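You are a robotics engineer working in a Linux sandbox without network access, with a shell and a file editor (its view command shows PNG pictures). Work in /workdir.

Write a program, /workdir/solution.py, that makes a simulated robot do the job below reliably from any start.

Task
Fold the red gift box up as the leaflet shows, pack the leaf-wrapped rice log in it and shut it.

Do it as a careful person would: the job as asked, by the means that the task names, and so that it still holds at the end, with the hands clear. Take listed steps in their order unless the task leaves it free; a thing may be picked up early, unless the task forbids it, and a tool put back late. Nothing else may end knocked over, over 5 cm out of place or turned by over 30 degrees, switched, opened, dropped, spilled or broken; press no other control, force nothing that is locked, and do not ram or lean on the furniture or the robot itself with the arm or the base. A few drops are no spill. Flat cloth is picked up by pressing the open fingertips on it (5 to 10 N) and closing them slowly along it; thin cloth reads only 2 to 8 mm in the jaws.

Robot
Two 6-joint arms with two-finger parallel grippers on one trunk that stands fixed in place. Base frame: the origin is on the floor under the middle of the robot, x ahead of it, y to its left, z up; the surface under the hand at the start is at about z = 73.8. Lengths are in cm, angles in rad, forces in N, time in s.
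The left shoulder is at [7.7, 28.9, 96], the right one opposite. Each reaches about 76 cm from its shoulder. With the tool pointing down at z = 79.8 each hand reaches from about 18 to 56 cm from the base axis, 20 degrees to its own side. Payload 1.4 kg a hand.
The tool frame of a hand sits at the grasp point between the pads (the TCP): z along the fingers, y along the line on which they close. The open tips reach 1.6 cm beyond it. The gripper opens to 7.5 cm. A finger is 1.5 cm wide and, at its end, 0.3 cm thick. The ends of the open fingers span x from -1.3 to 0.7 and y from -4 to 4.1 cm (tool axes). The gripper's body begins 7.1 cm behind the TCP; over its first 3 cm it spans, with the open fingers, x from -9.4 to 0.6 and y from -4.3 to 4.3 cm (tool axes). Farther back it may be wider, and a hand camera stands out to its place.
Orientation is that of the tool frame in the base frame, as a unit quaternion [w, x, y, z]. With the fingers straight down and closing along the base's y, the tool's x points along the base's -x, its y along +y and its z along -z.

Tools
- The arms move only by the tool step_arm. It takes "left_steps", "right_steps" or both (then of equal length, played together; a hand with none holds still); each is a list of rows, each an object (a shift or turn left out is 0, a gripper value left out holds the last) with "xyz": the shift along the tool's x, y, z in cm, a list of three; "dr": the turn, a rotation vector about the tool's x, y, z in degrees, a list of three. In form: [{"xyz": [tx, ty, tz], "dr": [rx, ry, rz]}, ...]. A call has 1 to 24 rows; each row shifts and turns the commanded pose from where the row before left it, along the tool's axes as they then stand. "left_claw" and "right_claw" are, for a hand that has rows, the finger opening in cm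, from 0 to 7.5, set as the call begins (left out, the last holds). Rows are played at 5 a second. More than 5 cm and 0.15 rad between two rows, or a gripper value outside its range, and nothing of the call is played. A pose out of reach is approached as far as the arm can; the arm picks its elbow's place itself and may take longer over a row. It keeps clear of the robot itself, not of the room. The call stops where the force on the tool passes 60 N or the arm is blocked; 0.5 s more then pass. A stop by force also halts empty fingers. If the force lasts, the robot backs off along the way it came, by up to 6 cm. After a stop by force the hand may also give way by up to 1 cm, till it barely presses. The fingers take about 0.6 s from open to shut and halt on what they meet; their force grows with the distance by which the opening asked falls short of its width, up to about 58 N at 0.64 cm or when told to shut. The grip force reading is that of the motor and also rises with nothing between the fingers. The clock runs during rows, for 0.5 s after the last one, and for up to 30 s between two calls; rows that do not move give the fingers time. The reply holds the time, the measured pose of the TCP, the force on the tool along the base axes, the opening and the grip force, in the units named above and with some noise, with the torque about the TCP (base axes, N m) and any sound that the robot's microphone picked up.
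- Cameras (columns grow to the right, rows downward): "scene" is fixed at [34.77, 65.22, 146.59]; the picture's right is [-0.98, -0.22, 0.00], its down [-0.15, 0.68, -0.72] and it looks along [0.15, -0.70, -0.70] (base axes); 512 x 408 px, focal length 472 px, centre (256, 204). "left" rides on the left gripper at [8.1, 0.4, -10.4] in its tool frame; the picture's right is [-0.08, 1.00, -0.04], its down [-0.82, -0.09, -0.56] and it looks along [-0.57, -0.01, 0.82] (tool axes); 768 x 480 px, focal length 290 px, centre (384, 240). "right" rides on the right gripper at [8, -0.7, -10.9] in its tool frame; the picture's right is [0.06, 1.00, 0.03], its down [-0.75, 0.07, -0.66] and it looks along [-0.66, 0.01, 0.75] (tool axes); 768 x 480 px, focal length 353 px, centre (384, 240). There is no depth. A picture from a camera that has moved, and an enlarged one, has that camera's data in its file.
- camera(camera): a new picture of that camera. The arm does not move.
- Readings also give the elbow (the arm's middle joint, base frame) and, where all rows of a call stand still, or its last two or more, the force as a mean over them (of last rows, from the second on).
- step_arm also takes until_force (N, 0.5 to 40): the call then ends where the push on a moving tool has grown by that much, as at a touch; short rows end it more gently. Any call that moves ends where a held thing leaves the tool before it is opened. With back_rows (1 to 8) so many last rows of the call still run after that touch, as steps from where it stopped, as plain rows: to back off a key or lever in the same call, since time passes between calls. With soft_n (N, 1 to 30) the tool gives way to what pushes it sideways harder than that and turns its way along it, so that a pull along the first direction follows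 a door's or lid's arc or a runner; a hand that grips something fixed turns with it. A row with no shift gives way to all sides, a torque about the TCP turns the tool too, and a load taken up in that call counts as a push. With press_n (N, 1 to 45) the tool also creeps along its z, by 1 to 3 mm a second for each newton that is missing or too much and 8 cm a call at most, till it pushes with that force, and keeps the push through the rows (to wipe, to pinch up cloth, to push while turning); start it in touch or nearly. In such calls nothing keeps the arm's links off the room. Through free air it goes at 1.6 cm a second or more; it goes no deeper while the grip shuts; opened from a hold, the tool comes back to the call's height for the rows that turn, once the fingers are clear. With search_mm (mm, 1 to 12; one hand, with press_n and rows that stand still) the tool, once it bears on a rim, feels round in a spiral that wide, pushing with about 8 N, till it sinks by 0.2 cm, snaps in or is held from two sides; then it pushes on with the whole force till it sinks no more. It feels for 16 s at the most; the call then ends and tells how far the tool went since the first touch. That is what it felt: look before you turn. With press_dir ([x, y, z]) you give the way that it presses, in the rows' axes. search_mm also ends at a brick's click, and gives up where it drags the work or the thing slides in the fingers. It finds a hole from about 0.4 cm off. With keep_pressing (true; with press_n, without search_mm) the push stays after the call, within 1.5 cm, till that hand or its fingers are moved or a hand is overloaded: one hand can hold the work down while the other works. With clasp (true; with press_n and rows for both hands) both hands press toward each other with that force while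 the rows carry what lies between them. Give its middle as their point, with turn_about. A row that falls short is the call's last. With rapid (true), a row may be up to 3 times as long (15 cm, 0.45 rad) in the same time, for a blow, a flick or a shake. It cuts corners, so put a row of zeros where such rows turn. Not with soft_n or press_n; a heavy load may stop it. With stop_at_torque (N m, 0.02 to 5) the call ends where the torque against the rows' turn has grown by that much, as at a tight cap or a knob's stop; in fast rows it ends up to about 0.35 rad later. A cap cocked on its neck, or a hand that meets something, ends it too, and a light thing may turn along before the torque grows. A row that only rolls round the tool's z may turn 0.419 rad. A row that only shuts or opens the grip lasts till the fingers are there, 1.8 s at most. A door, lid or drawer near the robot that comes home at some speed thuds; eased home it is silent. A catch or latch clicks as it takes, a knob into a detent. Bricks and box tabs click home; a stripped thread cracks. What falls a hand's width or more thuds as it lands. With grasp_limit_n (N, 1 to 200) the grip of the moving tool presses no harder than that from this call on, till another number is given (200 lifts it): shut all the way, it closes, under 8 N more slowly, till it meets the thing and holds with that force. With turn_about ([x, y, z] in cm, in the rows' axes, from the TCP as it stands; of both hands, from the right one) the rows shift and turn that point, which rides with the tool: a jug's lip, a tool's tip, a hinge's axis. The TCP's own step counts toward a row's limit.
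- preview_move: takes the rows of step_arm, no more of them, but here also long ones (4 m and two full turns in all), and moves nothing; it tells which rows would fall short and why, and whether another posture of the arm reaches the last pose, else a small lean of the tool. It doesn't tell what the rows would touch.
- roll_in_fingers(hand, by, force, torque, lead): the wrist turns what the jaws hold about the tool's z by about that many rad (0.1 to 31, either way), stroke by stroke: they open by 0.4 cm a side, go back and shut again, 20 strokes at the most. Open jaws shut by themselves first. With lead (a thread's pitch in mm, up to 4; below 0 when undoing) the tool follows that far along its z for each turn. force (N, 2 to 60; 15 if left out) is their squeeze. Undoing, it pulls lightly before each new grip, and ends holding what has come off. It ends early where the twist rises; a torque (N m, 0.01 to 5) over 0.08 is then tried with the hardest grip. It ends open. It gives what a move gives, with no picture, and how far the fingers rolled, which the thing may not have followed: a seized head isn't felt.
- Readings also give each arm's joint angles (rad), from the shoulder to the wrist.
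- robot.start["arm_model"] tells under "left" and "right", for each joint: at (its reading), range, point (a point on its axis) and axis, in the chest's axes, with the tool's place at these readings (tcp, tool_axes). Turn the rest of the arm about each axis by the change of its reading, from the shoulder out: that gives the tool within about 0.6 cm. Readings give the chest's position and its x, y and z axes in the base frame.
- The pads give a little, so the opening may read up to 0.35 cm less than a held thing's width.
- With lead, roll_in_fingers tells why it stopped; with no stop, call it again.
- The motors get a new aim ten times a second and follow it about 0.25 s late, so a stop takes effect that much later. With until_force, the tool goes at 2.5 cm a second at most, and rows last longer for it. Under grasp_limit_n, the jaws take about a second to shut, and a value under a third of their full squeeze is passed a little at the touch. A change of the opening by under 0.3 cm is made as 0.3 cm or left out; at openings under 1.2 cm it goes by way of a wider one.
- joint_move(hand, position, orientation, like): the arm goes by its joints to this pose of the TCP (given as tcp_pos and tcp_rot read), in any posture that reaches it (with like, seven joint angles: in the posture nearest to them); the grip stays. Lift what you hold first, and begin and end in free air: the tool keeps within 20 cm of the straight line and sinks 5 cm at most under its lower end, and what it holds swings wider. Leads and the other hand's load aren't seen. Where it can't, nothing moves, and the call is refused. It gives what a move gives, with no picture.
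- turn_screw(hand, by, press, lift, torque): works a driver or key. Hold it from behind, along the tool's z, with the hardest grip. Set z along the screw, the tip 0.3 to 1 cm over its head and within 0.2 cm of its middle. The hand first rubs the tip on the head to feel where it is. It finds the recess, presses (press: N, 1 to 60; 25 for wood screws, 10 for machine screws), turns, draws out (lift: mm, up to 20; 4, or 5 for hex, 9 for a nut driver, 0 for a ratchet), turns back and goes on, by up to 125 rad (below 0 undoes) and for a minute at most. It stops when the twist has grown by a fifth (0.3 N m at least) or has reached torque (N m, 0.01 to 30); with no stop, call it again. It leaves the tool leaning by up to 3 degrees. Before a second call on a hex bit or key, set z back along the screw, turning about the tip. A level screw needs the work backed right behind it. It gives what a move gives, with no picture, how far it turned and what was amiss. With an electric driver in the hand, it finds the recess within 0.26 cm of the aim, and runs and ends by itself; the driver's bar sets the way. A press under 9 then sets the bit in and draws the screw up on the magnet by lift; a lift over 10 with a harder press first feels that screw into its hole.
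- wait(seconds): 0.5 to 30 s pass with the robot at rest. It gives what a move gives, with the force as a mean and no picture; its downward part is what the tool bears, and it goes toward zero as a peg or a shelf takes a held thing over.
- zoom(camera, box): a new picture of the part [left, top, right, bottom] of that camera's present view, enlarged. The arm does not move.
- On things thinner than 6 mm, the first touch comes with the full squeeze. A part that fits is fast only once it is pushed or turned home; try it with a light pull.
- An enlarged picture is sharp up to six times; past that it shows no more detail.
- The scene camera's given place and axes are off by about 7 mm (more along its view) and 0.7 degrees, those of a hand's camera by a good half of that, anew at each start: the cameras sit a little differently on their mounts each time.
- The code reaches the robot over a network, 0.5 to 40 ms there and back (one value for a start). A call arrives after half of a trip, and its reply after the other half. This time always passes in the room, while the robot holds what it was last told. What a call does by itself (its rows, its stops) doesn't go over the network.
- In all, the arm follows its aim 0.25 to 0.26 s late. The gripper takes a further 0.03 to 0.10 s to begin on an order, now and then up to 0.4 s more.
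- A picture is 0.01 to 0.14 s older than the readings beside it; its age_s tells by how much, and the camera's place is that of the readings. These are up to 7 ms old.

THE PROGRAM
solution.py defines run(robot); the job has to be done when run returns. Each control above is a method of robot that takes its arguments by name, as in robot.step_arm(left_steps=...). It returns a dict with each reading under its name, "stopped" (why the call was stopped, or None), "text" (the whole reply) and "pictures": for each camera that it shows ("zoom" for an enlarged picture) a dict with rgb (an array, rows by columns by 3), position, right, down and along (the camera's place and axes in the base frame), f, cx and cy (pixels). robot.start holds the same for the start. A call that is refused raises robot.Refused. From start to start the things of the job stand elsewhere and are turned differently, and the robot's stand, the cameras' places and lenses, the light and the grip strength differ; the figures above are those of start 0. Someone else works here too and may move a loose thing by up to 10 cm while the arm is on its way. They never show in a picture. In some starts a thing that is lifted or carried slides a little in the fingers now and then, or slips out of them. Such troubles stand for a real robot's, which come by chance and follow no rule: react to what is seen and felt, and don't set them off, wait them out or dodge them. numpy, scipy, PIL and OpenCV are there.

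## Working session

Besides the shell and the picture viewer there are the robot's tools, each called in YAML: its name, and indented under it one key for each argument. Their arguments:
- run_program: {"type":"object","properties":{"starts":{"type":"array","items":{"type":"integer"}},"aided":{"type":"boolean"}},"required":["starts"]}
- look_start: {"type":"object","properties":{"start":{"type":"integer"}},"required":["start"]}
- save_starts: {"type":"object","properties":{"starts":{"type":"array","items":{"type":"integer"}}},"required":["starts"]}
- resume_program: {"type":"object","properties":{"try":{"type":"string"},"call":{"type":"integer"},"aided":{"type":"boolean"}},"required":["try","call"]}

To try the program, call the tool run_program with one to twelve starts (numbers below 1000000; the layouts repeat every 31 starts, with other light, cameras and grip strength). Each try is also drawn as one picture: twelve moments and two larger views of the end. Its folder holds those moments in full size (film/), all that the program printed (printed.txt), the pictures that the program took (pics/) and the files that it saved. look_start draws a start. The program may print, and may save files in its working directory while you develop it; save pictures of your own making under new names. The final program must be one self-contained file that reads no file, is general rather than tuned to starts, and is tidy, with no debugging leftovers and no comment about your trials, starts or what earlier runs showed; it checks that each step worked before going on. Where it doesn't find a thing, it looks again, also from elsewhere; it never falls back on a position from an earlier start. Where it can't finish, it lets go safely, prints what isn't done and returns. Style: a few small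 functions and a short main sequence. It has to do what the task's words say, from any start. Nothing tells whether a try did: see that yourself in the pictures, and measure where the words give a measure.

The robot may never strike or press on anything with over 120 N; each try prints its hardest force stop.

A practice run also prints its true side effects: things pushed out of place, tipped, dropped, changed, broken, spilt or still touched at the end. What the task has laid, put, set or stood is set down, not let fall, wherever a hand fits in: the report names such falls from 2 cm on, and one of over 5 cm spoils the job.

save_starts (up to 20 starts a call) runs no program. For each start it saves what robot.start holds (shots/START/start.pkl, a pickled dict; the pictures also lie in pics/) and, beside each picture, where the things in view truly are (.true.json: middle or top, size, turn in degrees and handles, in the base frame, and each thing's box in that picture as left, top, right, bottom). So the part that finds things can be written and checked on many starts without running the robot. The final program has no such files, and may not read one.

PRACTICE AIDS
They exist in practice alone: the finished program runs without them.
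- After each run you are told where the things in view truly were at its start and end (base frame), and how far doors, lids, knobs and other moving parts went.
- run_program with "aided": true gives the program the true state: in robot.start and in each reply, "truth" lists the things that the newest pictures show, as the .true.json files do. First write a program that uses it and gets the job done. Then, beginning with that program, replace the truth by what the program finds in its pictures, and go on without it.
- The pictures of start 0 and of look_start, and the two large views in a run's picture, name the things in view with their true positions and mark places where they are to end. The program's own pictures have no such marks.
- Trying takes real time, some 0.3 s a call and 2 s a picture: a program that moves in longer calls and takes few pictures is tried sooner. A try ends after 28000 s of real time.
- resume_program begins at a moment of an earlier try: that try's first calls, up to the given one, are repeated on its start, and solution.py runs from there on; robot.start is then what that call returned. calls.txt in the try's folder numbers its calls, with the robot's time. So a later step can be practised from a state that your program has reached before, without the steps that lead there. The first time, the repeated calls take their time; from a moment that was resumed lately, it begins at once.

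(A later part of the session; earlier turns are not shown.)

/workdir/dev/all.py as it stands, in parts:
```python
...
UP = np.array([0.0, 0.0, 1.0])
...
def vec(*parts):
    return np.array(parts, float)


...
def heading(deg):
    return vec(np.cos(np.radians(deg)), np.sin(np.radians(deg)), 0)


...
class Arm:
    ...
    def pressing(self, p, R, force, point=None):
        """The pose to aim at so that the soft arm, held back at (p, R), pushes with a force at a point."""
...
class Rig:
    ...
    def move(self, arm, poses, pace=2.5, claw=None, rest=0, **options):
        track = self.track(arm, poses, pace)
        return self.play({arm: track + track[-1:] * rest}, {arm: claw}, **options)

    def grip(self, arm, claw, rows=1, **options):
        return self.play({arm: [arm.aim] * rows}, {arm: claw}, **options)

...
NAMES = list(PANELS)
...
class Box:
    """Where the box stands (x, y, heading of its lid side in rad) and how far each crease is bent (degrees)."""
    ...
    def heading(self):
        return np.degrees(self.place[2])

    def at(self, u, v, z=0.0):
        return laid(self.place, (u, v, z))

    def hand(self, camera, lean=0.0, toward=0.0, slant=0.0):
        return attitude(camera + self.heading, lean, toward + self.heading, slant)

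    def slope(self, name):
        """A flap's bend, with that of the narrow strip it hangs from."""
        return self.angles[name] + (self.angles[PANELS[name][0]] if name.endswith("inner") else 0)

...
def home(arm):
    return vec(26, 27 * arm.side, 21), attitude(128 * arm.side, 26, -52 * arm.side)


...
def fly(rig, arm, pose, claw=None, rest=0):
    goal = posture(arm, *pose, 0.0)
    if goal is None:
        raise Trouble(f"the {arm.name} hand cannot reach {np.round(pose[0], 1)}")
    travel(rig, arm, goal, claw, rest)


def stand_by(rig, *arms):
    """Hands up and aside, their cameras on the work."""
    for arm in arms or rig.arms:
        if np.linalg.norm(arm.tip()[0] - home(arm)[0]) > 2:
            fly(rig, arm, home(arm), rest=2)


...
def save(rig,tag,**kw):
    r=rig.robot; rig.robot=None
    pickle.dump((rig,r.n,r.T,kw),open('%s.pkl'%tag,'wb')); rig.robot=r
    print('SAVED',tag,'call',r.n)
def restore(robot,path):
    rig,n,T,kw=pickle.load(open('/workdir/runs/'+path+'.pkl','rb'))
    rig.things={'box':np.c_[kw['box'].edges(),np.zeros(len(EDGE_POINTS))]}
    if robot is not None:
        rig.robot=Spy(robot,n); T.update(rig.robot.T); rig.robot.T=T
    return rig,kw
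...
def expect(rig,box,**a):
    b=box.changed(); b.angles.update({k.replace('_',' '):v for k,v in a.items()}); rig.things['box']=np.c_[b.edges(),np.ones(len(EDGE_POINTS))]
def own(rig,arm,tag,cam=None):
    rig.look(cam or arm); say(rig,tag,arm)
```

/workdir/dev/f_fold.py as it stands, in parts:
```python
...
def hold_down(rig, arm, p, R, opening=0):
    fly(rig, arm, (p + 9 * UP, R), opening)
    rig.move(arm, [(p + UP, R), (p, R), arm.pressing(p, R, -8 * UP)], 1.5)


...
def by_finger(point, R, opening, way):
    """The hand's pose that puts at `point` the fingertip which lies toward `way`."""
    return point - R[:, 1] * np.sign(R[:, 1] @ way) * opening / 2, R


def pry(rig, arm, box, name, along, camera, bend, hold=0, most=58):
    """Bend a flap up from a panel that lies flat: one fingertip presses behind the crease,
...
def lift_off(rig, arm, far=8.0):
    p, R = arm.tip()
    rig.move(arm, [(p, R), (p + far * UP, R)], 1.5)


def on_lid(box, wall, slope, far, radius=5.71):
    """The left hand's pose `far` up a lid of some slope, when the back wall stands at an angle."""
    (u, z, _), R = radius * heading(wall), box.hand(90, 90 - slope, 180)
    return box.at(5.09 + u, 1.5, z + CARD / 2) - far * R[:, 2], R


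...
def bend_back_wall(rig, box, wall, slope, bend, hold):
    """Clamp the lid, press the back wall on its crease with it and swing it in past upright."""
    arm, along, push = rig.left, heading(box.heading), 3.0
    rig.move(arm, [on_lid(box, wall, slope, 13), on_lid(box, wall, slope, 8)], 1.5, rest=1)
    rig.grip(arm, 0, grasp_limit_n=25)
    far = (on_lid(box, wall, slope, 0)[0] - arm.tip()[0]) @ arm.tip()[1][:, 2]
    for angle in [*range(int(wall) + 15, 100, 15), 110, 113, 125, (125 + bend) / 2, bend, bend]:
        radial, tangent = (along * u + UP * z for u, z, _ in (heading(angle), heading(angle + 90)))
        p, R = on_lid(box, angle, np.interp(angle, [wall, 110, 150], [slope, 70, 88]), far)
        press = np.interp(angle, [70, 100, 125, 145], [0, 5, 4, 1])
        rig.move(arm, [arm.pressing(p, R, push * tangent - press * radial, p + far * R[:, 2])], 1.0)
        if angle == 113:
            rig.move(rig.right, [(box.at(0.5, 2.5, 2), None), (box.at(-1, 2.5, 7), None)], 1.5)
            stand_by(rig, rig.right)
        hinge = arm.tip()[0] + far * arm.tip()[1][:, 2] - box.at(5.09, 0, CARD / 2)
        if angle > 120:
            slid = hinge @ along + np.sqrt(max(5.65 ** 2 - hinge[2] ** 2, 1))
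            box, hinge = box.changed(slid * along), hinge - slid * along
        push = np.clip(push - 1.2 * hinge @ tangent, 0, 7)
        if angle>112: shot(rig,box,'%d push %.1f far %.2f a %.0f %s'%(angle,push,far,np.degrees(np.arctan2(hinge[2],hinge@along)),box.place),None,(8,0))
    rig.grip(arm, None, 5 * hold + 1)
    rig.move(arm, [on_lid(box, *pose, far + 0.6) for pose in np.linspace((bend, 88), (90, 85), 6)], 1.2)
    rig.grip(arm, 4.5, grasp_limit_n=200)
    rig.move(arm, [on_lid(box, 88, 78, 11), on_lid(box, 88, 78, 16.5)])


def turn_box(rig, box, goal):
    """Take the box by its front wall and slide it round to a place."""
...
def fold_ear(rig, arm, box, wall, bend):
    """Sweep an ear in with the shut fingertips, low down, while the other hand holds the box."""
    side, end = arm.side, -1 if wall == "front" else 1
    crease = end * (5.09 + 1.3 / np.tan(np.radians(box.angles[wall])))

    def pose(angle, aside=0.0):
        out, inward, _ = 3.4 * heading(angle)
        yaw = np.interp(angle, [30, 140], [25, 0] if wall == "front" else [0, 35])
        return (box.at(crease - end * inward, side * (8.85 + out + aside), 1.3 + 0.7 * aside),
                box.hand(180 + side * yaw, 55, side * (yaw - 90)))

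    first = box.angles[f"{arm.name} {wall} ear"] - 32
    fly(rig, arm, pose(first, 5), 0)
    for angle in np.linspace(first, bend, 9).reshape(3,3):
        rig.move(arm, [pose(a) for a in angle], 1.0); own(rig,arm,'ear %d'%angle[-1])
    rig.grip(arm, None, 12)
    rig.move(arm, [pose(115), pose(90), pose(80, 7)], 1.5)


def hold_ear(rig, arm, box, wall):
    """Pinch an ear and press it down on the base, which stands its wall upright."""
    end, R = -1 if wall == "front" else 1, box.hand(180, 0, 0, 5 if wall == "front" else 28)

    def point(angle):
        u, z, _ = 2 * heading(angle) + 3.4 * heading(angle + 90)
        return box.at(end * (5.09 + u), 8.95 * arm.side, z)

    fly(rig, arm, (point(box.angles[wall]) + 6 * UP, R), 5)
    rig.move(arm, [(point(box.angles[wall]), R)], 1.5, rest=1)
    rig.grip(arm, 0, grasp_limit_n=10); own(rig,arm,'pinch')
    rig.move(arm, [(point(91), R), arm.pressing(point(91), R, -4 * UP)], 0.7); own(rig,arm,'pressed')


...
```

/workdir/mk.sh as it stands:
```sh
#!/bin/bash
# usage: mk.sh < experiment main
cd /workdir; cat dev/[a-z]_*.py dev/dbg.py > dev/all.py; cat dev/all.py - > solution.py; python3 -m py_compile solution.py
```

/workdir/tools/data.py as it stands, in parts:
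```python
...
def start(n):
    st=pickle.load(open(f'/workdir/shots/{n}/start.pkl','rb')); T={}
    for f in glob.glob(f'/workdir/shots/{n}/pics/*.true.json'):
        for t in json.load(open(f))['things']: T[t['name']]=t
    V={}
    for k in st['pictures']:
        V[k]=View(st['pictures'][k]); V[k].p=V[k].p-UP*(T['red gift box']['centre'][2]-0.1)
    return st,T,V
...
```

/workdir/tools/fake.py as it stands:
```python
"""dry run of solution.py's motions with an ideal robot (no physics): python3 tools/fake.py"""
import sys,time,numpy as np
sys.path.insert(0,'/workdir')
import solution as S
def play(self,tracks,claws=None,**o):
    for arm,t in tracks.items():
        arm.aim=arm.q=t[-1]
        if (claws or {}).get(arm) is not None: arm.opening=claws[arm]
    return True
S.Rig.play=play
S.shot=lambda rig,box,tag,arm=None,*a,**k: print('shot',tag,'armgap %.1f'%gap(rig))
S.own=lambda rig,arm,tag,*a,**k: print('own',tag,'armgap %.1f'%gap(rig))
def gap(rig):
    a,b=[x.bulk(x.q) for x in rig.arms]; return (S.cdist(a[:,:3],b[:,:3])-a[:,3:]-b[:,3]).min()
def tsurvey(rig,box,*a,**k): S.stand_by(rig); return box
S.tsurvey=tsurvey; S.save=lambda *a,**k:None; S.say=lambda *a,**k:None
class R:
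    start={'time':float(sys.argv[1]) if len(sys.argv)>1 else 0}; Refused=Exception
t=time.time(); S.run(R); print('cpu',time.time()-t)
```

View /tmp/m.png

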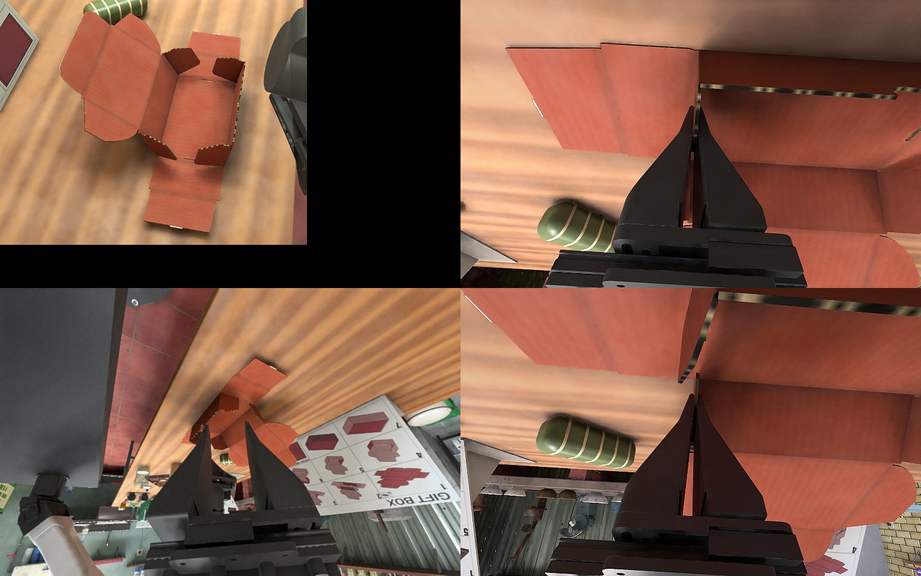

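```bash
cd /workdir
python3 - <<'E'
s=open('dev/f_fold.py').read()
a=s.index('def hold_ear')
s=s[:a]+'''def right_wall(rig, arm, box, wall):
    """Push a wall upright by its end."""
    side, (end, yaw) = arm.side, (-1, 35) if wall == "front" else (1, -5)
    R = box.hand(180 + side * yaw, 55, side * (yaw - 90))
    outside, beside, pushed = [(box.at(end * u, side * v, z), R) for u, v, z in ((8.5, 14, 5), (8, 7.3, 2.5), (5.1, 7.3, 2.5))]
    fly(rig, arm, outside, 0)
    rig.move(arm, [beside, pushed], 1.0, rest=2); own(rig,arm,'pushed',rig.arms[arm is rig.left])
    rig.move(arm, [beside, outside], 1.5)


def roll_side(rig, arm, box):
    """Scoop a side up, tip its inner wall over the ears with the jaws open and squeeze it home."""
    side, holder = arm.side, rig.arms[arm is rig.left]
    inward = heading(box.heading - 90 * side)
    edge = 15.27 + 5.53 * np.cos(np.radians(box.slope(arm.name + " inner")))

    def pose(v, z, lean, opening):
        return by_finger(box.at(-0.7, side * v, z), box.hand(180, lean, -90 * side, 14), opening, inward)

    fly(rig, arm, pose(edge + 1.2, 5, 57, 0), 0)
    scoop = [(edge + 1.2, 0.1), (edge - 1.8, 0), (edge - 2, 2.5), (18, 5), (16.3, 7.2)]
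    rig.move(arm, [pose(v, z, 57, 0) for v, z in scoop], 1.0); own(rig,arm,'up',holder)
    for step in ((14.4, 8.5, 55, 0), (12.4, 9.2, 50, 3), (10.4, 9.3, 45, 5.3), (8.6, 9, 40, 5.3), (7, 8.2, 34, 5.3), (5.8, 7.1, 26, 5.1),
                 (5, 5.4, 12, 4.7), (5.1, 4, 4, 4.3), (5.8, 2.6, 0, 3.6), (7.2, 1.5, 0, 2.2)):
        rig.move(arm, [pose(*step)], 1.0, claw=step[3]); own(rig,arm,str(step[:2]),holder)
        if step[2] == 12:
            lift_off(rig, holder)
            stand_by(rig, holder)
    rig.move(arm, [pose(8.5, 1.2, 0, 0.8)], 0.4, claw=0, grasp_limit_n=30, rest=3); own(rig,arm,'shut %.2f'%arm.opening,holder)
    rig.move(arm, [pose(3.5, 2.5, 0, 7.5)], claw=7.5, grasp_limit_n=200); own(rig,arm,'open %.2f'%arm.opening,holder)
    lift_off(rig, arm)
'''
open('dev/f_fold.py','w').write(s)
E
cat > /tmp/main.py <<'E'
@guarded
def run(robot):
    rig,kw=restore(robot,'040_start0/e'); box=kw['box']; L,Rt=rig.arms
    hold_down(rig, Rt, box.at(-1.2, -4.6), box.hand(180, 14, 90, 18))
    for wall in ('back','front'): right_wall(rig,L,box,wall)
    roll_side(rig,L,box)
    box=tsurvey(rig,box,['left outer','left top','left inner'],'s')
    save(rig,'s',box=box,centre=kw['centre'])
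E
./mk.sh < /tmp/main.py && python3 tools/fake.py 2>&1 | tail -22
```

```text
own pushed armgap 12.3
own pushed armgap 11.1
own up armgap 19.1
own (14.4, 8.5) armgap 17.2
own (12.4, 9.2) armgap 15.1
own (10.4, 9.3) armgap 13.1
own (8.6, 9) armgap 11.2
own (7, 8.2) armgap 9.5
own (5.8, 7.1) armgap 8.2
own (5, 5.4) armgap 6.6
own (5.1, 4) armgap 31.2
own (5.8, 2.6) armgap 30.4
own (7.2, 1.5) armgap 31.1
own shut 0.00 armgap 31.7
own open 7.50 armgap 30.1
cpu 0.1091470718383789
```

resume_program:
  try: "040_start0"
  call: 343
  aided: true

```text
start 0: the program ran to its end; ended at 590 s after 44 calls; force stops 0; side effects: none; picture: runs/044_start0/film.png
truly, at the start (base frame, cm): red gift box middle [42.1, 5.6, 73.9], turned -86.0 degrees; leaf-wrapped rice log middle [56.2, -11.8, 76.0], turned -72.0 degrees; red gift box inside top [42.5, 5.6, 74.0], turned -86.0 degrees; red gift box left front ear middle [33.7, 16.1, 73.9], turned to -0.0 degrees (shut 90.0, open 0.0); red gift box front wall middle [34.2, 5.1, 73.9], turned to -0.0 degrees (shut 90.0, open 0.0); red gift box right inner wall middle [43.2, -12.4, 73.9], turned to -0.0 degrees (shut 90.0, open 0.0); red gift box right wall top middle [43.1, -9.4, 73.9], turned to -0.0 degrees (shut 90.0, open 0.0); red gift box left outer wall middle [41.4, 17.5, 73.9], turned to -0.0 degrees (shut 90.0, open 0.0); red gift box right front ear middle [35.1, -5.9, 73.9], turned to -0.0 degrees (shut 90.0, open 0.0); red gift box left wall top middle [41.2, 20.6, 73.9], turned to -0.0 degrees (shut 90.0, open 0.0); red gift box right outer wall middle [42.9, -6.3, 73.9], turned to -0.0 degrees (shut 90.0, open 0.0); red gift box left inner wall middle [41.0, 23.6, 73.9], turned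 to -0.0 degrees (shut 90.0, open 0.0); red gift box left back ear middle [49.2, 17.1, 73.9], turned to -0.0 degrees (shut 90.0, open 0.0); red gift box back wall middle [50.1, 6.1, 73.9], turned to -0.0 degrees (shut 90.0, open 0.0); red gift box right back ear middle [50.6, -5.0, 73.9], turned to -0.0 degrees (shut 90.0, open 0.0); filter chamber middle [44.2, -40.7, 76.5], turned -90.0 degrees
truly, at the end (base frame, cm): red gift box middle [41.2, 1.5, 77.5], turned -78.0 degrees; leaf-wrapped rice log middle [61.8, -18.7, 76.0], turned -51.0 degrees; red gift box inside top [41.5, 1.6, 77.3], turned -78.0 degrees; red gift box left front ear middle [38.9, 10.5, 82.2], turned to 78.0 degrees (shut 90.0, open 0.0); red gift box left wall top middle [41.9, 14.4, 80.9], turned to 34.7 degrees (shut 90.0, open 0.0); red gift box left outer wall middle [40.5, 12.4, 79.1], turned to 53.8 degrees (shut 90.0, open 0.0); red gift box left inner wall middle [43.6, 12.3, 82.0], turned to 62.1 degrees (shut 90.0, open 0.0); red gift box right inner wall middle [45.1, -16.1, 77.6], turned to 0.2 degrees (shut 90.0, open 0.0); red gift box right front ear middle [42.9, -7.6, 82.2], turned to 79.5 degrees (shut 90.0, open 0.0); red gift box right wall top middle [44.4, -13.2, 77.6], turned to 0.3 degrees (shut 90.0, open 0.0); red gift box right outer wall middle [43.7, -10.2, 77.5], turned to 0.5 degrees (shut 90.0, open 0.0); filter chamber middle [44.2, -40.7, 76.5], turned -90.0 degrees; red gift box left back ear middle [44.4, 12.0, 76.7], turned to 71.0 degrees (shut 90.0, open 0.0); glass with sweet milk middle [31.6, -50.5, 78.0], turned -86.0 degrees; red gift box front wall middle [39.2, 1.1, 83.5], turned to 76.9 degrees (shut 90.0, open 0.0); red gift box right back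 ear middle [48.4, -6.7, 76.8], turned to 72.2 degrees (shut 90.0, open 0.0)
truly, parts that move: red gift box left front ear turns from 90 (shut) to 0 (open) degrees: -0 at the start, -0 to 123.2 on the way, 78 at the end; red gift box front wall turns from 90 (shut) to 0 (open) degrees: -0 at the start, -0 to 90 on the way, 76.9 at the end; red gift box right inner wall turns from 90 (shut) to 0 (open) degrees: -0 at the start, -0 to 0.2 on the way, 0.2 at the end; red gift box right wall top turns from 90 (shut) to 0 (open) degrees: -0 at the start, -0 to 0.3 on the way, 0.3 at the end; red gift box left outer wall turns from 90 (shut) to 0 (open) degrees: -0 at the start, -0 to 96.5 on the way, 53.8 at the end; red gift box right front ear turns from 90 (shut) to 0 (open) degrees: -0 at the start, -0 to 79.7 on the way, 79.5 at the end; red gift box left wall top turns from 90 (shut) to 0 (open) degrees: -0 at the start, -0.6 to 62.7 on the way, 34.7 at the end; red gift box right outer wall turns from 90 (shut) to 0 (open) degrees: -0 at the start, -0 to 0.5 on the way, 0.5 at the end
 iL=10
#356 up tip [41.27 19.08  6.89] aim [41.15 18.71  7.2 ] F [-0.  1. -2.] box [42.0, 3.2, 73.9] -1 t0 F=85 B=71 lid=-32? tuck=13? eFL=77 eFR=80 eBL=66 eBR=72 oL=30 tL=9 iL=23
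#358 (14.4, 8.5) tip [41.29 17.21  8.24] aim [41.17 16.82  8.5 ] F [ 1.  1. -2.] box [42.0, 3.2, 73.9] -1 t0 F=83 B=71 lid=-32? tuck=13? eFL=78 eFR=80 eBL=66 eBR=72 oL=41 tL=10 iL=26
#360 (12.4, 9.2) tip [41.36 16.14  7.92] aim [41.18 15.78  8.05] F [ 2.  2. -4.] box [42.0, 3.2, 73.9] -1 t0 F=81 B=68 lid=-32? tuck=13? eFL=81 eFR=80 eBL=73 eBR=72 oL=55 tL=10 iL=25
#362 (10.4, 9.3) tip [41.18 14.94  7.17] aim [41.19 14.69  7.42] F [ 5.  2. -3.] box [42.0, 3.2, 73.9] -1 t0 F=80 B=67 lid=-32? tuck=13? eFL=85 eFR=80 eBL=81 eBR=72 oL=70 tL=9 iL=23
#364 (8.6, 9) tip [41.18 13.39  6.91] aim [41.21 13.05  7.29] F [ 1.  2. -4.] box [42.0, 3.2, 73.9] -1 t0 F=80 B=67 lid=-32? tuck=13? eFL=88 eFR=80 eBL=87 eBR=72 oL=84 tL=7 iL=20
#366 (7, 8.2) tip [41.18 11.96  6.51] aim [41.23 11.62  6.71] F [-3.  2.  1.] box [42.0, 3.2, 73.9] -1 t0 F=80 B=67 lid=-32? tuck=13? eFL=93 eFR=80 eBL=92 eBR=72 oL=91 tL=14 iL=30
#368 (5.8, 7.1) tip [41.14 10.93  6.11] aim [41.24 10.51  5.98] F [-4.  2.  2.] box [42.0, 3.2, 73.9] -1 t0 F=80 B=67 lid=-32? tuck=13? eFL=118 eFR=80 eBL=103 eBR=72 oL=95 tL=30 iL=32
#370 (5, 5.4) tip [41.15 10.48  5.23] aim [41.25  9.72  4.91] F [-6.  5.  3.] box [42.0, 3.2, 73.9] -1 t0 F=80 B=67 lid=-32? tuck=13? eFL=123 eFR=80 eBL=111 eBR=72 oL=96 tL=62 iL=35
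#374 (5.1, 4) tip [41.83  9.65  5.18] aim [41.25  9.67  3.85] F [-6.  6.  7.] box [42.7, 2.3, 73.9] -1 t0 F=79 B=67 lid=-32 tuck=13 eFL=117 eFR=80 eBL=107 eBR=72 oL=96 tL=55 iL=53
#376 (5.8, 2.6) tip [41.96  9.95  4.87] aim [41.25 10.02  2.6 ] F [-4.  4. 10.] box [42.8, 2.5, 73.9] -1 t0 F=77 B=67 lid=-32 tuck=13 eFL=108 eFR=80 eBL=102 eBR=72 oL=94 tL=42 iL=83
#378 (7.2, 1.5) tip [42.29  9.91  3.21] aim [41.24 10.72  1.5 ] F [-1. -2.  9.] box [42.9, 2.5, 73.9] -1 t0 F=77 B=67 lid=-32 tuck=13 eFL=89 eFR=80 eBL=89 eBR=72 oL=89 tL=44 iL=108
#380 shut 1.30 tip [42.32 10.32  3.19] aim [41.23 11.32  1.2 ] F [ 3. -5. 10.] box [42.9, 2.5, 74.1] -1 t1 F=77 B=67 lid=-32 tuck=13 eFL=90 eFR=80 eBL=89 eBR=72 oL=90 tL=43 iL=121
#382 open 7.44 tip [41.77  9.67  3.36] aim [41.25  9.67  2.5 ] F [-4.  2.  3.] box [42.8, 2.8, 73.9] -1 t0 F=77 B=67 lid=-31 tuck=13 eFL=88 eFR=80 eBL=88 eBR=72 oL=86 tL=38 iL=84
#387 [41.53  0.6 ] 12.1 box [41.2, 1.5, 77.5] 12 t46 F=77 B=66? lid=-31? tuck=13? eFL=78 eFR=80 eBL=71 eBR=72 oL=54 tL=35 iL=62
SAVED s call 387
```

```bash
cd /workdir
python3 - <<'E'
s=open('dev/f_fold.py').read()
s=s.replace('''np.linspace((bend, 88), (90, 85), 6)], 1.2)
    rig.grip(arm, 4.5, grasp_limit_n=200)
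    rig.move(arm, [on_lid(box, 88, 78, 11), on_lid(box, 88, 78, 16.5)])''','''np.linspace((bend, 88), (90, 106), 6)], 1.2, rest=8)
    rig.move(arm, [on_lid(box, 90, 88, far + 0.6)])
    rig.grip(arm, 4.5, grasp_limit_n=200)
    rig.move(arm, [on_lid(box, 90, 88, 11), on_lid(box, 90, 90, 16.5)])''')
s=s.replace('''yaw = np.interp(angle, [30, 140], [25, 0] if wall == "front" else [0, 35])''','''yaw = np.interp(angle, [30, 120, 160], [25, 5, -12] if wall == "front" else [0, 28, 50])''')
s=s.replace('''    for angle in np.linspace(first, bend, 9).reshape(3,3):
        rig.move(arm, [pose(a) for a in angle], 1.0); own(rig,arm,'ear %d'%angle[-1])
    rig.grip(arm, None, 12)
''','''    rig.move(arm, [pose(angle) for angle in np.linspace(first, bend, 10)], 1.0, rest=18); own(rig,arm,'ear')
''')
a=s.index('    for step in ((14.4')
s=s[:a]+'''    for step in ((14.4, 8.5, 55, 0), (12.4, 9.3, 55, 3), (10.4, 9.8, 55, 5.6), (8.4, 10, 55, 5.6), (6.2, 9.4, 52, 5.6), (4.8, 8, 39, 5.6), (4.2, 5.8, 14, 5.2),
                 (4.6, 4.2, 4, 4.7), (5.8, 2.6, 0, 3.6), (7.2, 1.5, 0, 2.2)):
        rig.move(arm, [pose(*step)], 1.0, claw=step[3])
        if step[0]<9: own(rig,arm,str(step[:2]),holder)
        if step[2] == 14:
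            lift_off(rig, holder)
            stand_by(rig, holder)
    rig.move(arm, [pose(8.5, 1.2, 0, 0.8)], 0.4, claw=0, grasp_limit_n=30, rest=3); own(rig,arm,'shut %.2f'%arm.opening,holder)
    rig.move(arm, [pose(2.3, 2.5, 0, 7.5)], claw=7.5, grasp_limit_n=200); own(rig,arm,'open %.2f'%arm.opening,holder)
    lift_off(rig, arm)
'''
open('dev/f_fold.py','w').write(s)
E
cat > /tmp/main.py <<'E'
@guarded
def run(robot):
    rig,kw=restore(robot,'037_start0/b'); box=kw['box']; L,Rt=rig.arms
    hold_down(rig, Rt, box.at(1.5,2.5), box.hand(90,24,0,20))
    w=box.angles['back']; s=w+box.angles['lid']
    fly(rig,L,on_lid(box,w,s+2,18),4.5); bend_back_wall(rig,box,w,s,148,4)
    expect(rig,box,back=90,lid=0)
    box=tsurvey(rig,box,['back','lid'])
    goal=vec(42,3,0); turn_box(rig,box,goal); box=Box(goal,box.angles); expect(rig,box)
    box=tsurvey(rig,box)
    for _ in range(3):
        if box.slope('right inner')<9:
            pry(rig,Rt,box,'right inner',-1.5,180,50,most=35)
            box=tsurvey(rig,box,['right inner'])
    save(rig,'a',box=box,centre=kw['centre'])
    for arm,holder in ((Rt,L),(L,Rt)):
        hold_down(rig, holder, box.at(-1.2, -4.6*arm.side), box.hand(180, 14, 90*arm.side, 25))
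        for wall in ('front','back'): fold_ear(rig,arm,box,wall,156)
        stand_by(rig,arm); lift_off(rig,holder)
        box=tsurvey(rig,box,[n for n in NAMES if 'ear' in n],'e')
    save(rig,'e',box=box,centre=kw['centre'])
E
./mk.sh < /tmp/main.py && python3 tools/fake.py 2>&1 | tail -22
```

```text
shot 113 push 2.9 far 8.00 a 110 [44.18 10.08  1.67] armgap 38.6
shot 125 push 0.7 far 8.00 a 144 [43.94 12.47  1.67] armgap 36.0
shot 136 push 0.0 far 8.00 a 145 [43.76 14.4   1.67] armgap 35.9
shot 148 push 0.0 far 8.00 a 150 [43.66 15.33  1.67] armgap 35.2
shot 148 push 0.0 far 8.00 a 150 [43.58 16.24  1.67] armgap 36.1
   pry right inner 0 50 |0.00 2.83 t-1.1 F1 g40 |0.00 3.02 t-39.3 F1 g40 |0.00 2.94 t-4.7 F1 g40 
   pry right inner 0 50 |0.00 2.83 t-1.1 F1 g40 |0.00 3.02 t-39.3 F1 g40 |0.00 2.94 t-4.7 F1 g40 
   pry right inner 0 50 |0.00 2.83 t-1.1 F1 g40 |0.00 3.02 t-39.3 F1 g40 |0.00 2.94 t-4.7 F1 g40 
own ear armgap 9.7
own ear armgap 6.8
own ear armgap 10.0
own ear armgap 7.3
cpu 0.4775352478027344
```

resume_program:
  try: "037_start0"
  call: 253
  aided: true

```text
start 0: the program ran to its end; ended at 568 s after 87 calls; force stops 0; side effects: none; picture: runs/045_start0/film.png
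truly, at the start (base frame, cm): red gift box middle [42.1, 5.6, 73.9], turned -86.0 degrees; leaf-wrapped rice log middle [56.2, -11.8, 76.0], turned -72.0 degrees; red gift box inside top [42.5, 5.6, 74.0], turned -86.0 degrees; red gift box left front ear middle [33.7, 16.1, 73.9], turned to -0.0 degrees (shut 90.0, open 0.0); red gift box front wall middle [34.2, 5.1, 73.9], turned to -0.0 degrees (shut 90.0, open 0.0); red gift box right inner wall middle [43.2, -12.4, 73.9], turned to -0.0 degrees (shut 90.0, open 0.0); red gift box right wall top middle [43.1, -9.4, 73.9], turned to -0.0 degrees (shut 90.0, open 0.0); red gift box left outer wall middle [41.4, 17.5, 73.9], turned to -0.0 degrees (shut 90.0, open 0.0); red gift box right front ear middle [35.1, -5.9, 73.9], turned to -0.0 degrees (shut 90.0, open 0.0); red gift box left wall top middle [41.2, 20.6, 73.9], turned to -0.0 degrees (shut 90.0, open 0.0); red gift box right outer wall middle [42.9, -6.3, 73.9], turned to -0.0 degrees (shut 90.0, open 0.0); red gift box left inner wall middle [41.0, 23.6, 73.9], turned to -0.0 degrees (shut 90.0, open 0.0); red gift box left back ear middle [49.2, 17.1, 73.9], turned to -0.0 degrees (shut 90.0, open 0.0); red gift box back wall middle [50.1, 6.1, 73.9], turned to -0.0 degrees (shut 90.0, open 0.0); red gift box right back ear middle [50.6, -5.0, 73.9], turned to -0.0 degrees (shut 90.0, open 0.0); filter chamber middle [44.2, -40.7, 76.5], turned -90.0 degrees
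truly, at the end (base frame, cm): red gift box middle [41.7, 4.9, 73.9], turned -87.0 degrees; leaf-wrapped rice log middle [61.8, -18.7, 76.0], turned -51.0 degrees; red gift box inside top [42.1, 4.9, 74.0], turned -87.0 degrees; red gift box left front ear middle [37.9, 13.5, 76.9], turned to 91.8 degrees (shut 90.0, open 0.0); red gift box left inner wall middle [40.9, 22.8, 74.3], turned to 10.2 degrees (shut 90.0, open 0.0); red gift box left wall top middle [41.0, 19.9, 73.9], turned to -0.6 degrees (shut 90.0, open 0.0); red gift box left outer wall middle [41.1, 16.8, 73.9], turned to 0.1 degrees (shut 90.0, open 0.0); red gift box right inner wall middle [42.5, -13.1, 74.6], turned to 15.0 degrees (shut 90.0, open 0.0); red gift box left back ear middle [45.2, 13.8, 77.1], turned to 92.6 degrees (shut 90.0, open 0.0); filter chamber middle [44.2, -40.7, 76.5], turned -90.0 degrees; red gift box left lid wing middle [51.9, 15.7, 82.8], turned to 0.1 degrees (shut 90.0, open 0.0); glass with sweet milk middle [31.6, -50.5, 78.0], turned -86.0 degrees; red gift box right front ear middle [38.6, -4.3, 76.9], turned to 85.9 degrees (shut 90.0, open 0.0); red gift box front wall middle [36.0, 4.6, 76.6], turned to 79.3 degrees (shut 90.0, open 0.0); red gift box right wall top middle [42.3, -10.2, 73.9], turned to -0.2 degrees (shut 90.0, open 0.0); red gift box right outer wall middle [42.2, -7.1, 73.9], turned to 0.0 degrees (shut 90.0, open 0.0)
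truly, parts that move: red gift box left front ear turns from 90 (shut) to 0 (open) degrees: -0 at the start, -1.2 to 160.2 on the way, 91.8 at the end; red gift box front wall turns from 90 (shut) to 0 (open) degrees: -0 at the start, -0 to 89.6 on the way, 79.3 at the end; red gift box right inner wall turns from 90 (shut) to 0 (open) degrees: -0 at the start, -0 to 37.3 on the way, 15 at the end; red gift box right wall top turns from 90 (shut) to 0 (open) degrees: -0 at the start, -0.2 to 7.7 on the way, -0.2 at the end; red gift box left outer wall turns from 90 (shut) to 0 (open) degrees: -0 at the start, -0.2 to 0.4 on the way, 0.1 at the end; red gift box right front ear turns from 90 (shut) to 0 (open) degrees: -0 at the start, -1.2 to 149 on the way, 85.9 at the end; red gift box left wall top turns from 90 (shut) to 0 (open) degrees: -0 at the start, -0.6 to -0 on the way, -0.6 at the end; red gift box right outer wall turns from 90 (shut) to 0 (open) degrees: -0 at the start, -0.1 to 0.5 on the way, 0 at the end
#264 113 push 1.7 far 8.09 a 113 [44.18 10.08  1.67] box [43.9, 10.9, 73.9] 95 t0 F=86 B=115 lid=-45 tuck=4 iL=10?
#266 125 push 1.8 far 8.09 a 125 [44.14 10.44  1.67] box [43.9, 11.0, 73.9] 96 t0 F=86 B=124 lid=-49 tuck=4 iL=10?
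#268 136 push 2.1 far 8.09 a 134 [44.16 10.27  1.67] box [43.9, 11.0, 73.9] 96 t0 F=86 B=135 lid=-55 tuck=4 iL=10?
#270 148 push 2.9 far 8.09 a 141 [44.19  9.96  1.67] box [43.9, 11.0, 73.9] 96 t0 F=86 B=142 lid=-55 tuck=4 eBL=-4 eBR=-4 iL=10?
#272 148 push 3.7 far 8.09 a 142 [44.21  9.74  1.67] box [43.9, 11.0, 73.9] 96 t0 F=86 B=144 lid=-56 tuck=3 eBL=-6 eBR=-6 iL=10?
#281 [44.14  9.75] 95.8 box [43.9, 10.5, 73.9] 95 t0 F=86 B=80 lid=-25 tuck=13 iL=10
#291 [41.92  3.29] 0.4 box [41.9, 4.2, 73.9] 0 t0 F=86 B=78? lid=-26? tuck=13? iL=10
   pry right inner 0 50 |6.28 -0.51 t-1.6 F4 g3 |5.98 -0.47 t13.3 F10 g7 |5.03 -0.27 t34.5 F13 g14 |4.35 0.17 t24.7 F3 g5 
#304 [41.71  3.86] 2.1 box [41.6, 4.8, 73.9] 2 t0 F=86 B=60? lid=-27? tuck=13? iL=10 iR=15
SAVED a call 304
#310 ear tip [38.82 -2.54  1.46] aim [38.12 -2.02  1.3 ] F [-1. -2.  2.] box [41.6, 4.8, 73.9] 2 t0 F=79 B=60 lid=-27 tuck=13? eFR=149 eBR=-2 iL=10 iR=15
#315 ear tip [45.88 -2.01  0.38] aim [46.37 -1.72  1.29] F [ 1. -0. -2.] box [41.7, 4.9, 73.9] 3 t0 F=79 B=57 lid=-27? tuck=13? eFR=86 eBR=133 iL=10 iR=15
#322 [41.82  3.9 ] 3.0 box [41.7, 4.9, 73.9] 3 t0 F=79 B=59? lid=-28? tuck=13? eFR=86 eBR=75? iL=10 iR=15
#328 ear tip [38.01  9.63  1.29] aim [37.56  9.43  1.3 ] F [-0. -0.  1.] box [41.7, 4.9, 73.9] 3 t0 F=79 B=59 lid=-28 tuck=13? eFL=160 eFR=86 eBL=-2 eBR=75 iL=10 iR=15
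#333 ear tip [45.8  10.    1.11] aim [46.    9.87  1.29] F [ 0.  1. -0.] box [41.7, 4.9, 73.9] 3 t0 F=79 B=71 lid=-28 tuck=13? eFL=92 eFR=86 eBL=162 eBR=75 iL=10 iR=15?
#340 [41.74  3.92] 2.9 box [41.7, 4.9, 73.9] 3 t0 F=79 B=71? lid=-28? tuck=13? eFL=92 eFR=86 eBL=93 eBR=75? iL=10 iR=15
SAVED e call 340
```

```bash
cd /workdir
python3 - <<'E'
s=open('dev/f_fold.py').read()
a=s.index('def right_wall')
s=s[:a]+'''def hold_ear(rig, arm, box):
    """Pinch a back ear and press it down on the base, which stands the back wall upright."""
    def pose(angle):
        u, z, _ = 2.2 * heading(angle) + 3.4 * heading(angle + 90)
        return box.at(5.09 + u, 8.9 * arm.side, z), box.hand(180, slant=angle - 62)

    p, R = pose(box.angles["back"])
    fly(rig, arm, (p + 6 * UP, R), 5)
    rig.move(arm, [(p, R)], 1.5, rest=1)
    rig.grip(arm, 0, grasp_limit_n=15)
    rig.move(arm, [pose(92), arm.pressing(*pose(92), -4 * UP)], 0.7); own(rig,arm,'pressed')


'''+s[a:]
open('dev/f_fold.py','w').write(s)
E
cat > /tmp/main.py <<'E'
@guarded
def run(robot):
    rig,kw=restore(robot,'045_start0/e'); box=kw['box']; L,Rt=rig.arms
    hold_ear(rig,Rt,box)
    right_wall(rig,L,box,'front')
    stand_by(rig,L); own(rig,L,'see'); b=rig.robot.T['red gift box']; box.place=vec(*b['centre'][:2],np.radians(b['yaw']+90))+rig.off
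    save(rig,'h',box=box,centre=kw['centre'])
    roll_side(rig,L,box)
    stand_by(rig,L); rig.grip(Rt,4,grasp_limit_n=200); lift_off(rig,Rt)
    box=tsurvey(rig,box,['left outer','left top','left inner'],'s')
    save(rig,'s',box=box,centre=kw['centre'])
E
python3 - <<'E'
s=open('/workdir/dev/f_fold.py').read()
s=s.replace('''        if step[2] == 14:
            lift_off(rig, holder)
            stand_by(rig, holder)
''','')
open('/workdir/dev/f_fold.py','w').write(s)
E
./mk.sh < /tmp/main.py && sed -i "s/^class R:/S.Spy.take=lambda s,r:None\nclass R:/" tools/fake.py && python3 tools/fake.py 2>&1 | tail -12
```

```text
own see armgap 25.6
own up armgap 20.2
own (8.4, 10) armgap 11.9
own (6.2, 9.4) armgap 9.7
own (4.8, 8) armgap 8.4
own (4.2, 5.8) armgap 6.3
own (4.6, 4.2) armgap 4.2
own (5.8, 2.6) armgap 3.2
own (7.2, 1.5) armgap 3.8
own shut 0.00 armgap 4.4
own open 7.50 armgap 1.6
cpu 0.08448410034179688
```

```bash
cd /workdir && sed -i 's/pose(2.3, 2.5, 0, 7.5)/pose(4.8, 2.5, 5, 7.5)/; s/(5.8, 2.6, 0, 3.6)/(5.8, 2.6, 3, 3.6)/' dev/f_fold.py && ./mk.sh < /tmp/main.py
```

```text
(no output)
```

resume_program:
  try: "045_start0"
  call: 340
  aided: true

```text
start 0: the program ran to its end; ended at 581 s after 6 calls; force stops 0; side effects: gift box right back ear is still touched; picture: runs/046_start0/film.png
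truly, at the start (base frame, cm): red gift box middle [42.1, 5.6, 73.9], turned -86.0 degrees; leaf-wrapped rice log middle [56.2, -11.8, 76.0], turned -72.0 degrees; red gift box inside top [42.5, 5.6, 74.0], turned -86.0 degrees; red gift box left front ear middle [33.7, 16.1, 73.9], turned to -0.0 degrees (shut 90.0, open 0.0); red gift box front wall middle [34.2, 5.1, 73.9], turned to -0.0 degrees (shut 90.0, open 0.0); red gift box right inner wall middle [43.2, -12.4, 73.9], turned to -0.0 degrees (shut 90.0, open 0.0); red gift box right wall top middle [43.1, -9.4, 73.9], turned to -0.0 degrees (shut 90.0, open 0.0); red gift box left outer wall middle [41.4, 17.5, 73.9], turned to -0.0 degrees (shut 90.0, open 0.0); red gift box right front ear middle [35.1, -5.9, 73.9], turned to -0.0 degrees (shut 90.0, open 0.0); red gift box left wall top middle [41.2, 20.6, 73.9], turned to -0.0 degrees (shut 90.0, open 0.0); red gift box right outer wall middle [42.9, -6.3, 73.9], turned to -0.0 degrees (shut 90.0, open 0.0); red gift box left inner wall middle [41.0, 23.6, 73.9], turned to -0.0 degrees (shut 90.0, open 0.0); red gift box left back ear middle [49.2, 17.1, 73.9], turned to -0.0 degrees (shut 90.0, open 0.0); red gift box back wall middle [50.1, 6.1, 73.9], turned to -0.0 degrees (shut 90.0, open 0.0); red gift box right back ear middle [50.6, -5.0, 73.9], turned to -0.0 degrees (shut 90.0, open 0.0); filter chamber middle [44.2, -40.7, 76.5], turned -90.0 degrees
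truly, at the end (base frame, cm): red gift box middle [42.1, 4.8, 73.9], turned -87.0 degrees; leaf-wrapped rice log middle [61.8, -18.7, 76.0], turned -51.0 degrees; red gift box inside top [42.5, 4.8, 74.0], turned -87.0 degrees; red gift box right back ear middle [45.4, -3.9, 76.5], turned to 90.8 degrees (shut 90.0, open 0.0); red gift box right front ear middle [39.2, -4.4, 76.9], turned to 85.6 degrees (shut 90.0, open 0.0); red gift box right outer wall middle [42.8, -7.1, 73.9], turned to 0.6 degrees (shut 90.0, open 0.0); red gift box right wall top middle [42.9, -10.2, 73.9], turned to -0.2 degrees (shut 90.0, open 0.0); red gift box left front ear middle [38.2, 13.4, 76.9], turned to 91.5 degrees (shut 90.0, open 0.0); red gift box right inner wall middle [43.1, -13.1, 74.7], turned to 15.0 degrees (shut 90.0, open 0.0); red gift box right lid wing middle [49.7, -5.2, 84.2], turned to -0.5 degrees (shut 90.0, open 0.0); red gift box back wall middle [47.1, 5.1, 76.7], turned to 92.2 degrees (shut 90.0, open 0.0); red gift box front wall middle [36.5, 4.5, 76.6], turned to 79.3 degrees (shut 90.0, open 0.0); red gift box left wall top middle [41.3, 19.8, 73.9], turned to -0.6 degrees (shut 90.0, open 0.0); red gift box left inner wall middle [41.2, 22.8, 74.3], turned to 10.2 degrees (shut 90.0, open 0.0); red gift box left outer wall middle [41.5, 16.7, 73.9], turned to 0.1 degrees (shut 90.0, open 0.0); red gift box lid middle [49.1, 5.2, 84.1], turned to -27.7 degrees (shut 90.0, open 0.0)
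truly, parts that move: red gift box left front ear turns from 90 (shut) to 0 (open) degrees: -0 at the start, -1.2 to 160.2 on the way, 91.5 at the end; red gift box front wall turns from 90 (shut) to 0 (open) degrees: -0 at the start, -0 to 89.6 on the way, 79.3 at the end; red gift box right inner wall turns from 90 (shut) to 0 (open) degrees: -0 at the start, -0 to 37.3 on the way, 15 at the end; red gift box right wall top turns from 90 (shut) to 0 (open) degrees: -0 at the start, -0.2 to 7.7 on the way, -0.2 at the end; red gift box left outer wall turns from 90 (shut) to 0 (open) degrees: -0 at the start, -0.2 to 0.4 on the way, 0.1 at the end; red gift box right front ear turns from 90 (shut) to 0 (open) degrees: -0 at the start, -1.2 to 149 on the way, 85.6 at the end; red gift box left wall top turns from 90 (shut) to 0 (open) degrees: -0 at the start, -0.6 to -0 on the way, -0.6 at the end; red gift box right outer wall turns from 90 (shut) to 0 (open) degrees: -0 at the start, -0.1 to 0.6 on the way, 0.6 at the end
#345 pressed tip [44.09 -4.88  2.  ] aim [42.2  -5.96  0.56] F [-4. -2.  5.] box [42.1, 4.8, 73.9] 3 t0 F=79 B=92 lid=-28 tuck=13 eFL=92 eFR=86 eBL=92 eBR=91 iL=10? iR=15
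   !! call 346 None ["left hand out of reach, approached as far as the arm can: row 13 (row 13: the arm would meet the robot's body; short by 0.6 cm and 0.07 rad)"]
TROUBLE the left arm was stopped on its way [('run', 1162), ('right_wall', 1053), ('fly', 760), ('travel', 753)]
```

```bash
cd /workdir && python3 - <<'E'
s=open('/workdir/dev/f_fold.py').read()
s=s.replace('''    side, (end, yaw) = arm.side, (-1, 35) if wall == "front" else (1, -5)
    R = box.hand(180 + side * yaw, 55, side * (yaw - 90))
    outside, beside, pushed = [(box.at(end * u, side * v, z), R) for u, v, z in ((8.5, 14, 5), (8, 7.3, 2.5), (5.1, 7.3, 2.5))]
''','''    side, end = arm.side, -1 if wall == "front" else 1
    R = box.hand(90 * side, 25, 0, 20) if wall == "front" else box.hand(180, 55, -90 * side)
    outside, beside, pushed = [(box.at(end * u, side * 7.3, 2.5) - far * R[:, 2], R) for u, far in ((8, 8), (8, 0), (5, 0))]
''')
open('/workdir/dev/f_fold.py','w').write(s)
E
./mk.sh < /tmp/main.py && python3 tools/fake.py 2>&1 | tail -3
```

```text
own shut 0.00 armgap 4.4
own open 7.50 armgap 5.8
cpu 0.10831618309020996
```

resume_program:
  try: "045_start0"
  call: 340
  aided: true

```text
start 0: the program ran to its end; ended at 619 s after 43 calls; force stops 0; side effects: none; picture: runs/047_start0/film.png
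truly, at the start (base frame, cm): red gift box middle [42.1, 5.6, 73.9], turned -86.0 degrees; leaf-wrapped rice log middle [56.2, -11.8, 76.0], turned -72.0 degrees; red gift box inside top [42.5, 5.6, 74.0], turned -86.0 degrees; red gift box left front ear middle [33.7, 16.1, 73.9], turned to -0.0 degrees (shut 90.0, open 0.0); red gift box front wall middle [34.2, 5.1, 73.9], turned to -0.0 degrees (shut 90.0, open 0.0); red gift box right inner wall middle [43.2, -12.4, 73.9], turned to -0.0 degrees (shut 90.0, open 0.0); red gift box right wall top middle [43.1, -9.4, 73.9], turned to -0.0 degrees (shut 90.0, open 0.0); red gift box left outer wall middle [41.4, 17.5, 73.9], turned to -0.0 degrees (shut 90.0, open 0.0); red gift box right front ear middle [35.1, -5.9, 73.9], turned to -0.0 degrees (shut 90.0, open 0.0); red gift box left wall top middle [41.2, 20.6, 73.9], turned to -0.0 degrees (shut 90.0, open 0.0); red gift box right outer wall middle [42.9, -6.3, 73.9], turned to -0.0 degrees (shut 90.0, open 0.0); red gift box left inner wall middle [41.0, 23.6, 73.9], turned to -0.0 degrees (shut 90.0, open 0.0); red gift box left back ear middle [49.2, 17.1, 73.9], turned to -0.0 degrees (shut 90.0, open 0.0); red gift box back wall middle [50.1, 6.1, 73.9], turned to -0.0 degrees (shut 90.0, open 0.0); red gift box right back ear middle [50.6, -5.0, 73.9], turned to -0.0 degrees (shut 90.0, open 0.0); filter chamber middle [44.2, -40.7, 76.5], turned -90.0 degrees
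truly, at the end (base frame, cm): red gift box middle [42.5, 4.9, 73.9], turned -89.0 degrees; leaf-wrapped rice log middle [61.8, -18.7, 76.0], turned -51.0 degrees; red gift box inside top [42.9, 4.9, 74.0], turned -89.0 degrees; red gift box left inner wall middle [42.3, 15.3, 80.3], turned to 65.2 degrees (shut 90.0, open 0.0); red gift box left wall top middle [42.2, 17.6, 78.5], turned to 30.8 degrees (shut 90.0, open 0.0); red gift box left front ear middle [39.0, 13.7, 76.8], turned to 87.4 degrees (shut 90.0, open 0.0); red gift box left outer wall middle [42.2, 15.7, 76.1], turned to 50.9 degrees (shut 90.0, open 0.0); glass with sweet milk middle [31.6, -50.5, 78.0], turned -86.0 degrees; filter chamber middle [44.2, -40.7, 76.5], turned -90.0 degrees; red gift box left back ear middle [45.7, 13.8, 76.9], turned to 89.8 degrees (shut 90.0, open 0.0); red gift box left lid wing middle [51.6, 15.4, 83.4], turned to 0.1 degrees (shut 90.0, open 0.0); red gift box right inner wall middle [42.9, -13.1, 74.6], turned to 15.0 degrees (shut 90.0, open 0.0); red gift box front wall middle [37.0, 4.7, 76.6], turned to 81.5 degrees (shut 90.0, open 0.0); red gift box right wall top middle [42.8, -10.2, 73.9], turned to -0.1 degrees (shut 90.0, open 0.0); red gift box right front ear middle [39.4, -4.2, 76.8], turned to 85.4 degrees (shut 90.0, open 0.0); red gift box right outer wall middle [42.8, -7.1, 73.9], turned to 0.0 degrees (shut 90.0, open 0.0)
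truly, parts that move: red gift box left front ear turns from 90 (shut) to 0 (open) degrees: -0 at the start, -0 to 92.9 on the way, 87.4 at the end; red gift box front wall turns from 90 (shut) to 0 (open) degrees: -0 at the start, -0 to 81.6 on the way, 81.5 at the end; red gift box right inner wall turns from 90 (shut) to 0 (open) degrees: -0 at the start, -0 to 15 on the way, 15 at the end; red gift box right wall top turns from 90 (shut) to 0 (open) degrees: -0 at the start, -0.2 to -0 on the way, -0.1 at the end; red gift box left outer wall turns from 90 (shut) to 0 (open) degrees: -0 at the start, -0 to 90.8 on the way, 50.9 at the end; red gift box right front ear turns from 90 (shut) to 0 (open) degrees: -0 at the start, -0 to 85.9 on the way, 85.4 at the end; red gift box left wall top turns from 90 (shut) to 0 (open) degrees: -0 at the start, -0.6 to 57.4 on the way, 30.8 at the end; red gift box right outer wall turns from 90 (shut) to 0 (open) degrees: -0 at the start, -0 to 0.4 on the way, 0 at the end
im [36.37 10.96  2.49] F [-2.  1.  2.] box [42.1, 4.8, 73.9] 3 t0 F=82 B=92 lid=-28? tuck=13? eFL=92 eFR=86 eBL=92 eBR=91 iL=10 iR=15
#351 see tip [26.05 26.88 20.65] aim [25.99 27.   21.  ] F [-0. -1. -2.] box [42.1, 4.7, 73.9] 3 t0 F=82 B=92 lid=-28 tuck=13 eFL=92 eFR=86 eBL=92 eBR=91 iL=10? iR=15
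SAVED h call 351
#354 up tip [40.81 20.16  6.93] aim [40.61 19.97  7.2 ] F [ 3.  4. -2.] box [42.1, 4.7, 73.9] 3 t0 F=82 B=92 lid=-28? tuck=13? eFL=92 eFR=86 eBL=92 eBR=91 oL=33 tL=7 iL=21 iR=15
#359 (8.4, 10) tip [41.16 13.97  7.61] aim [40.94 13.69  7.7 ] F [-1.  3.  2.] box [42.1, 4.7, 73.9] 3 t0 F=82? B=92 lid=-28? tuck=13? eFL=92 eFR=85 eBL=92 eBR=91 oL=82 tL=8 iL=22 iR=15
#361 (6.2, 9.4) tip [41.26 11.99  7.05] aim [41.05 11.61  7.19] F [ 2.  2. -2.] box [42.1, 4.7, 73.9] 3 t0 F=82? B=92 lid=-28? tuck=13? eFL=92 eFR=85 eBL=92 eBR=91 oL=90 tL=12 iL=28 iR=15
#363 (4.8, 8) tip [41.23 11.1   5.99] aim [41.1  10.67  6.23] F [ 5.  2. -3.] box [42.1, 4.7, 73.9] 3 t0 F=82? B=92 lid=-28? tuck=13? eFL=92 eFR=85 eBL=92 eBR=91 oL=90 tL=37 iL=33 iR=15
#365 (4.2, 5.8) tip [41.22 10.91  5.43] aim [41.11 10.42  5.17] F [-5.  5.  2.] box [42.1, 4.7, 73.9] 3 t0 F=82 B=92? lid=-28? tuck=13? eFL=92 eFR=85 eBL=94 eBR=91 oL=91 tL=57 iL=37 iR=15
#367 (4.6, 4.2) tip [41.23 11.07  4.7 ] aim [41.1  10.64  4.03] F [-4.  3.  3.] box [42.1, 4.7, 73.9] 3 t0 F=82 B=92? lid=-28? tuck=13? eFL=93 eFR=85 eBL=104 eBR=91 oL=91 tL=56 iL=57 iR=15
#369 (5.8, 2.6) tip [41.39 11.1   3.03] aim [41.07 11.29  2.5 ] F [0. 0. 3.] box [42.1, 4.7, 73.9] 3 t0 F=82 B=92 lid=-28? tuck=13? eFL=92 eFR=85 eBL=104 eBR=91 oL=91 tL=56 iL=80 iR=15
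#371 (7.2, 1.5) tip [41.3  11.73  1.94] aim [41.03 11.99  1.5 ] F [ 5. -1.  1.] box [42.1, 4.7, 73.9] 3 t0 F=82 B=92 lid=-28? tuck=13? eFL=92 eFR=85 eBL=95 eBR=91 oL=90 tL=57 iL=103 iR=15
#373 shut 0.55 tip [41.29 12.51  1.51] aim [41.   12.59  1.2 ] F [1. 1. 4.] box [42.1, 4.6, 73.9] 3 t0 F=82 B=92 lid=-28? tuck=13? eFL=90 eFR=85 eBL=90 eBR=91 oL=90 tL=57 iL=122 iR=15
#375 open 7.50 tip [41.08 12.15  1.96] aim [41.02 12.23  2.17] F [ 1. -2. -1.] box [42.1, 4.6, 73.9] 3 t0 F=82 B=92 lid=-28? tuck=13? eFL=89 eFR=85 eBL=90 eBR=91 oL=87 tL=42 iL=94 iR=15
   !! call 378 None ["right hand out of reach, approached as far as the arm can: row 1 (row 1: the arm can't take that pose from this posture; short by 0.0 cm and 0.07 rad)"]
#383 [42.63  4.  ] 1.8 box [42.5, 4.9, 73.9] 1 t0 F=82 B=80? lid=-29? tuck=13? eFL=87 eFR=85 eBL=90 eBR=75? oL=51 tL=31 iL=65 iR=15
SAVED s call 383
```

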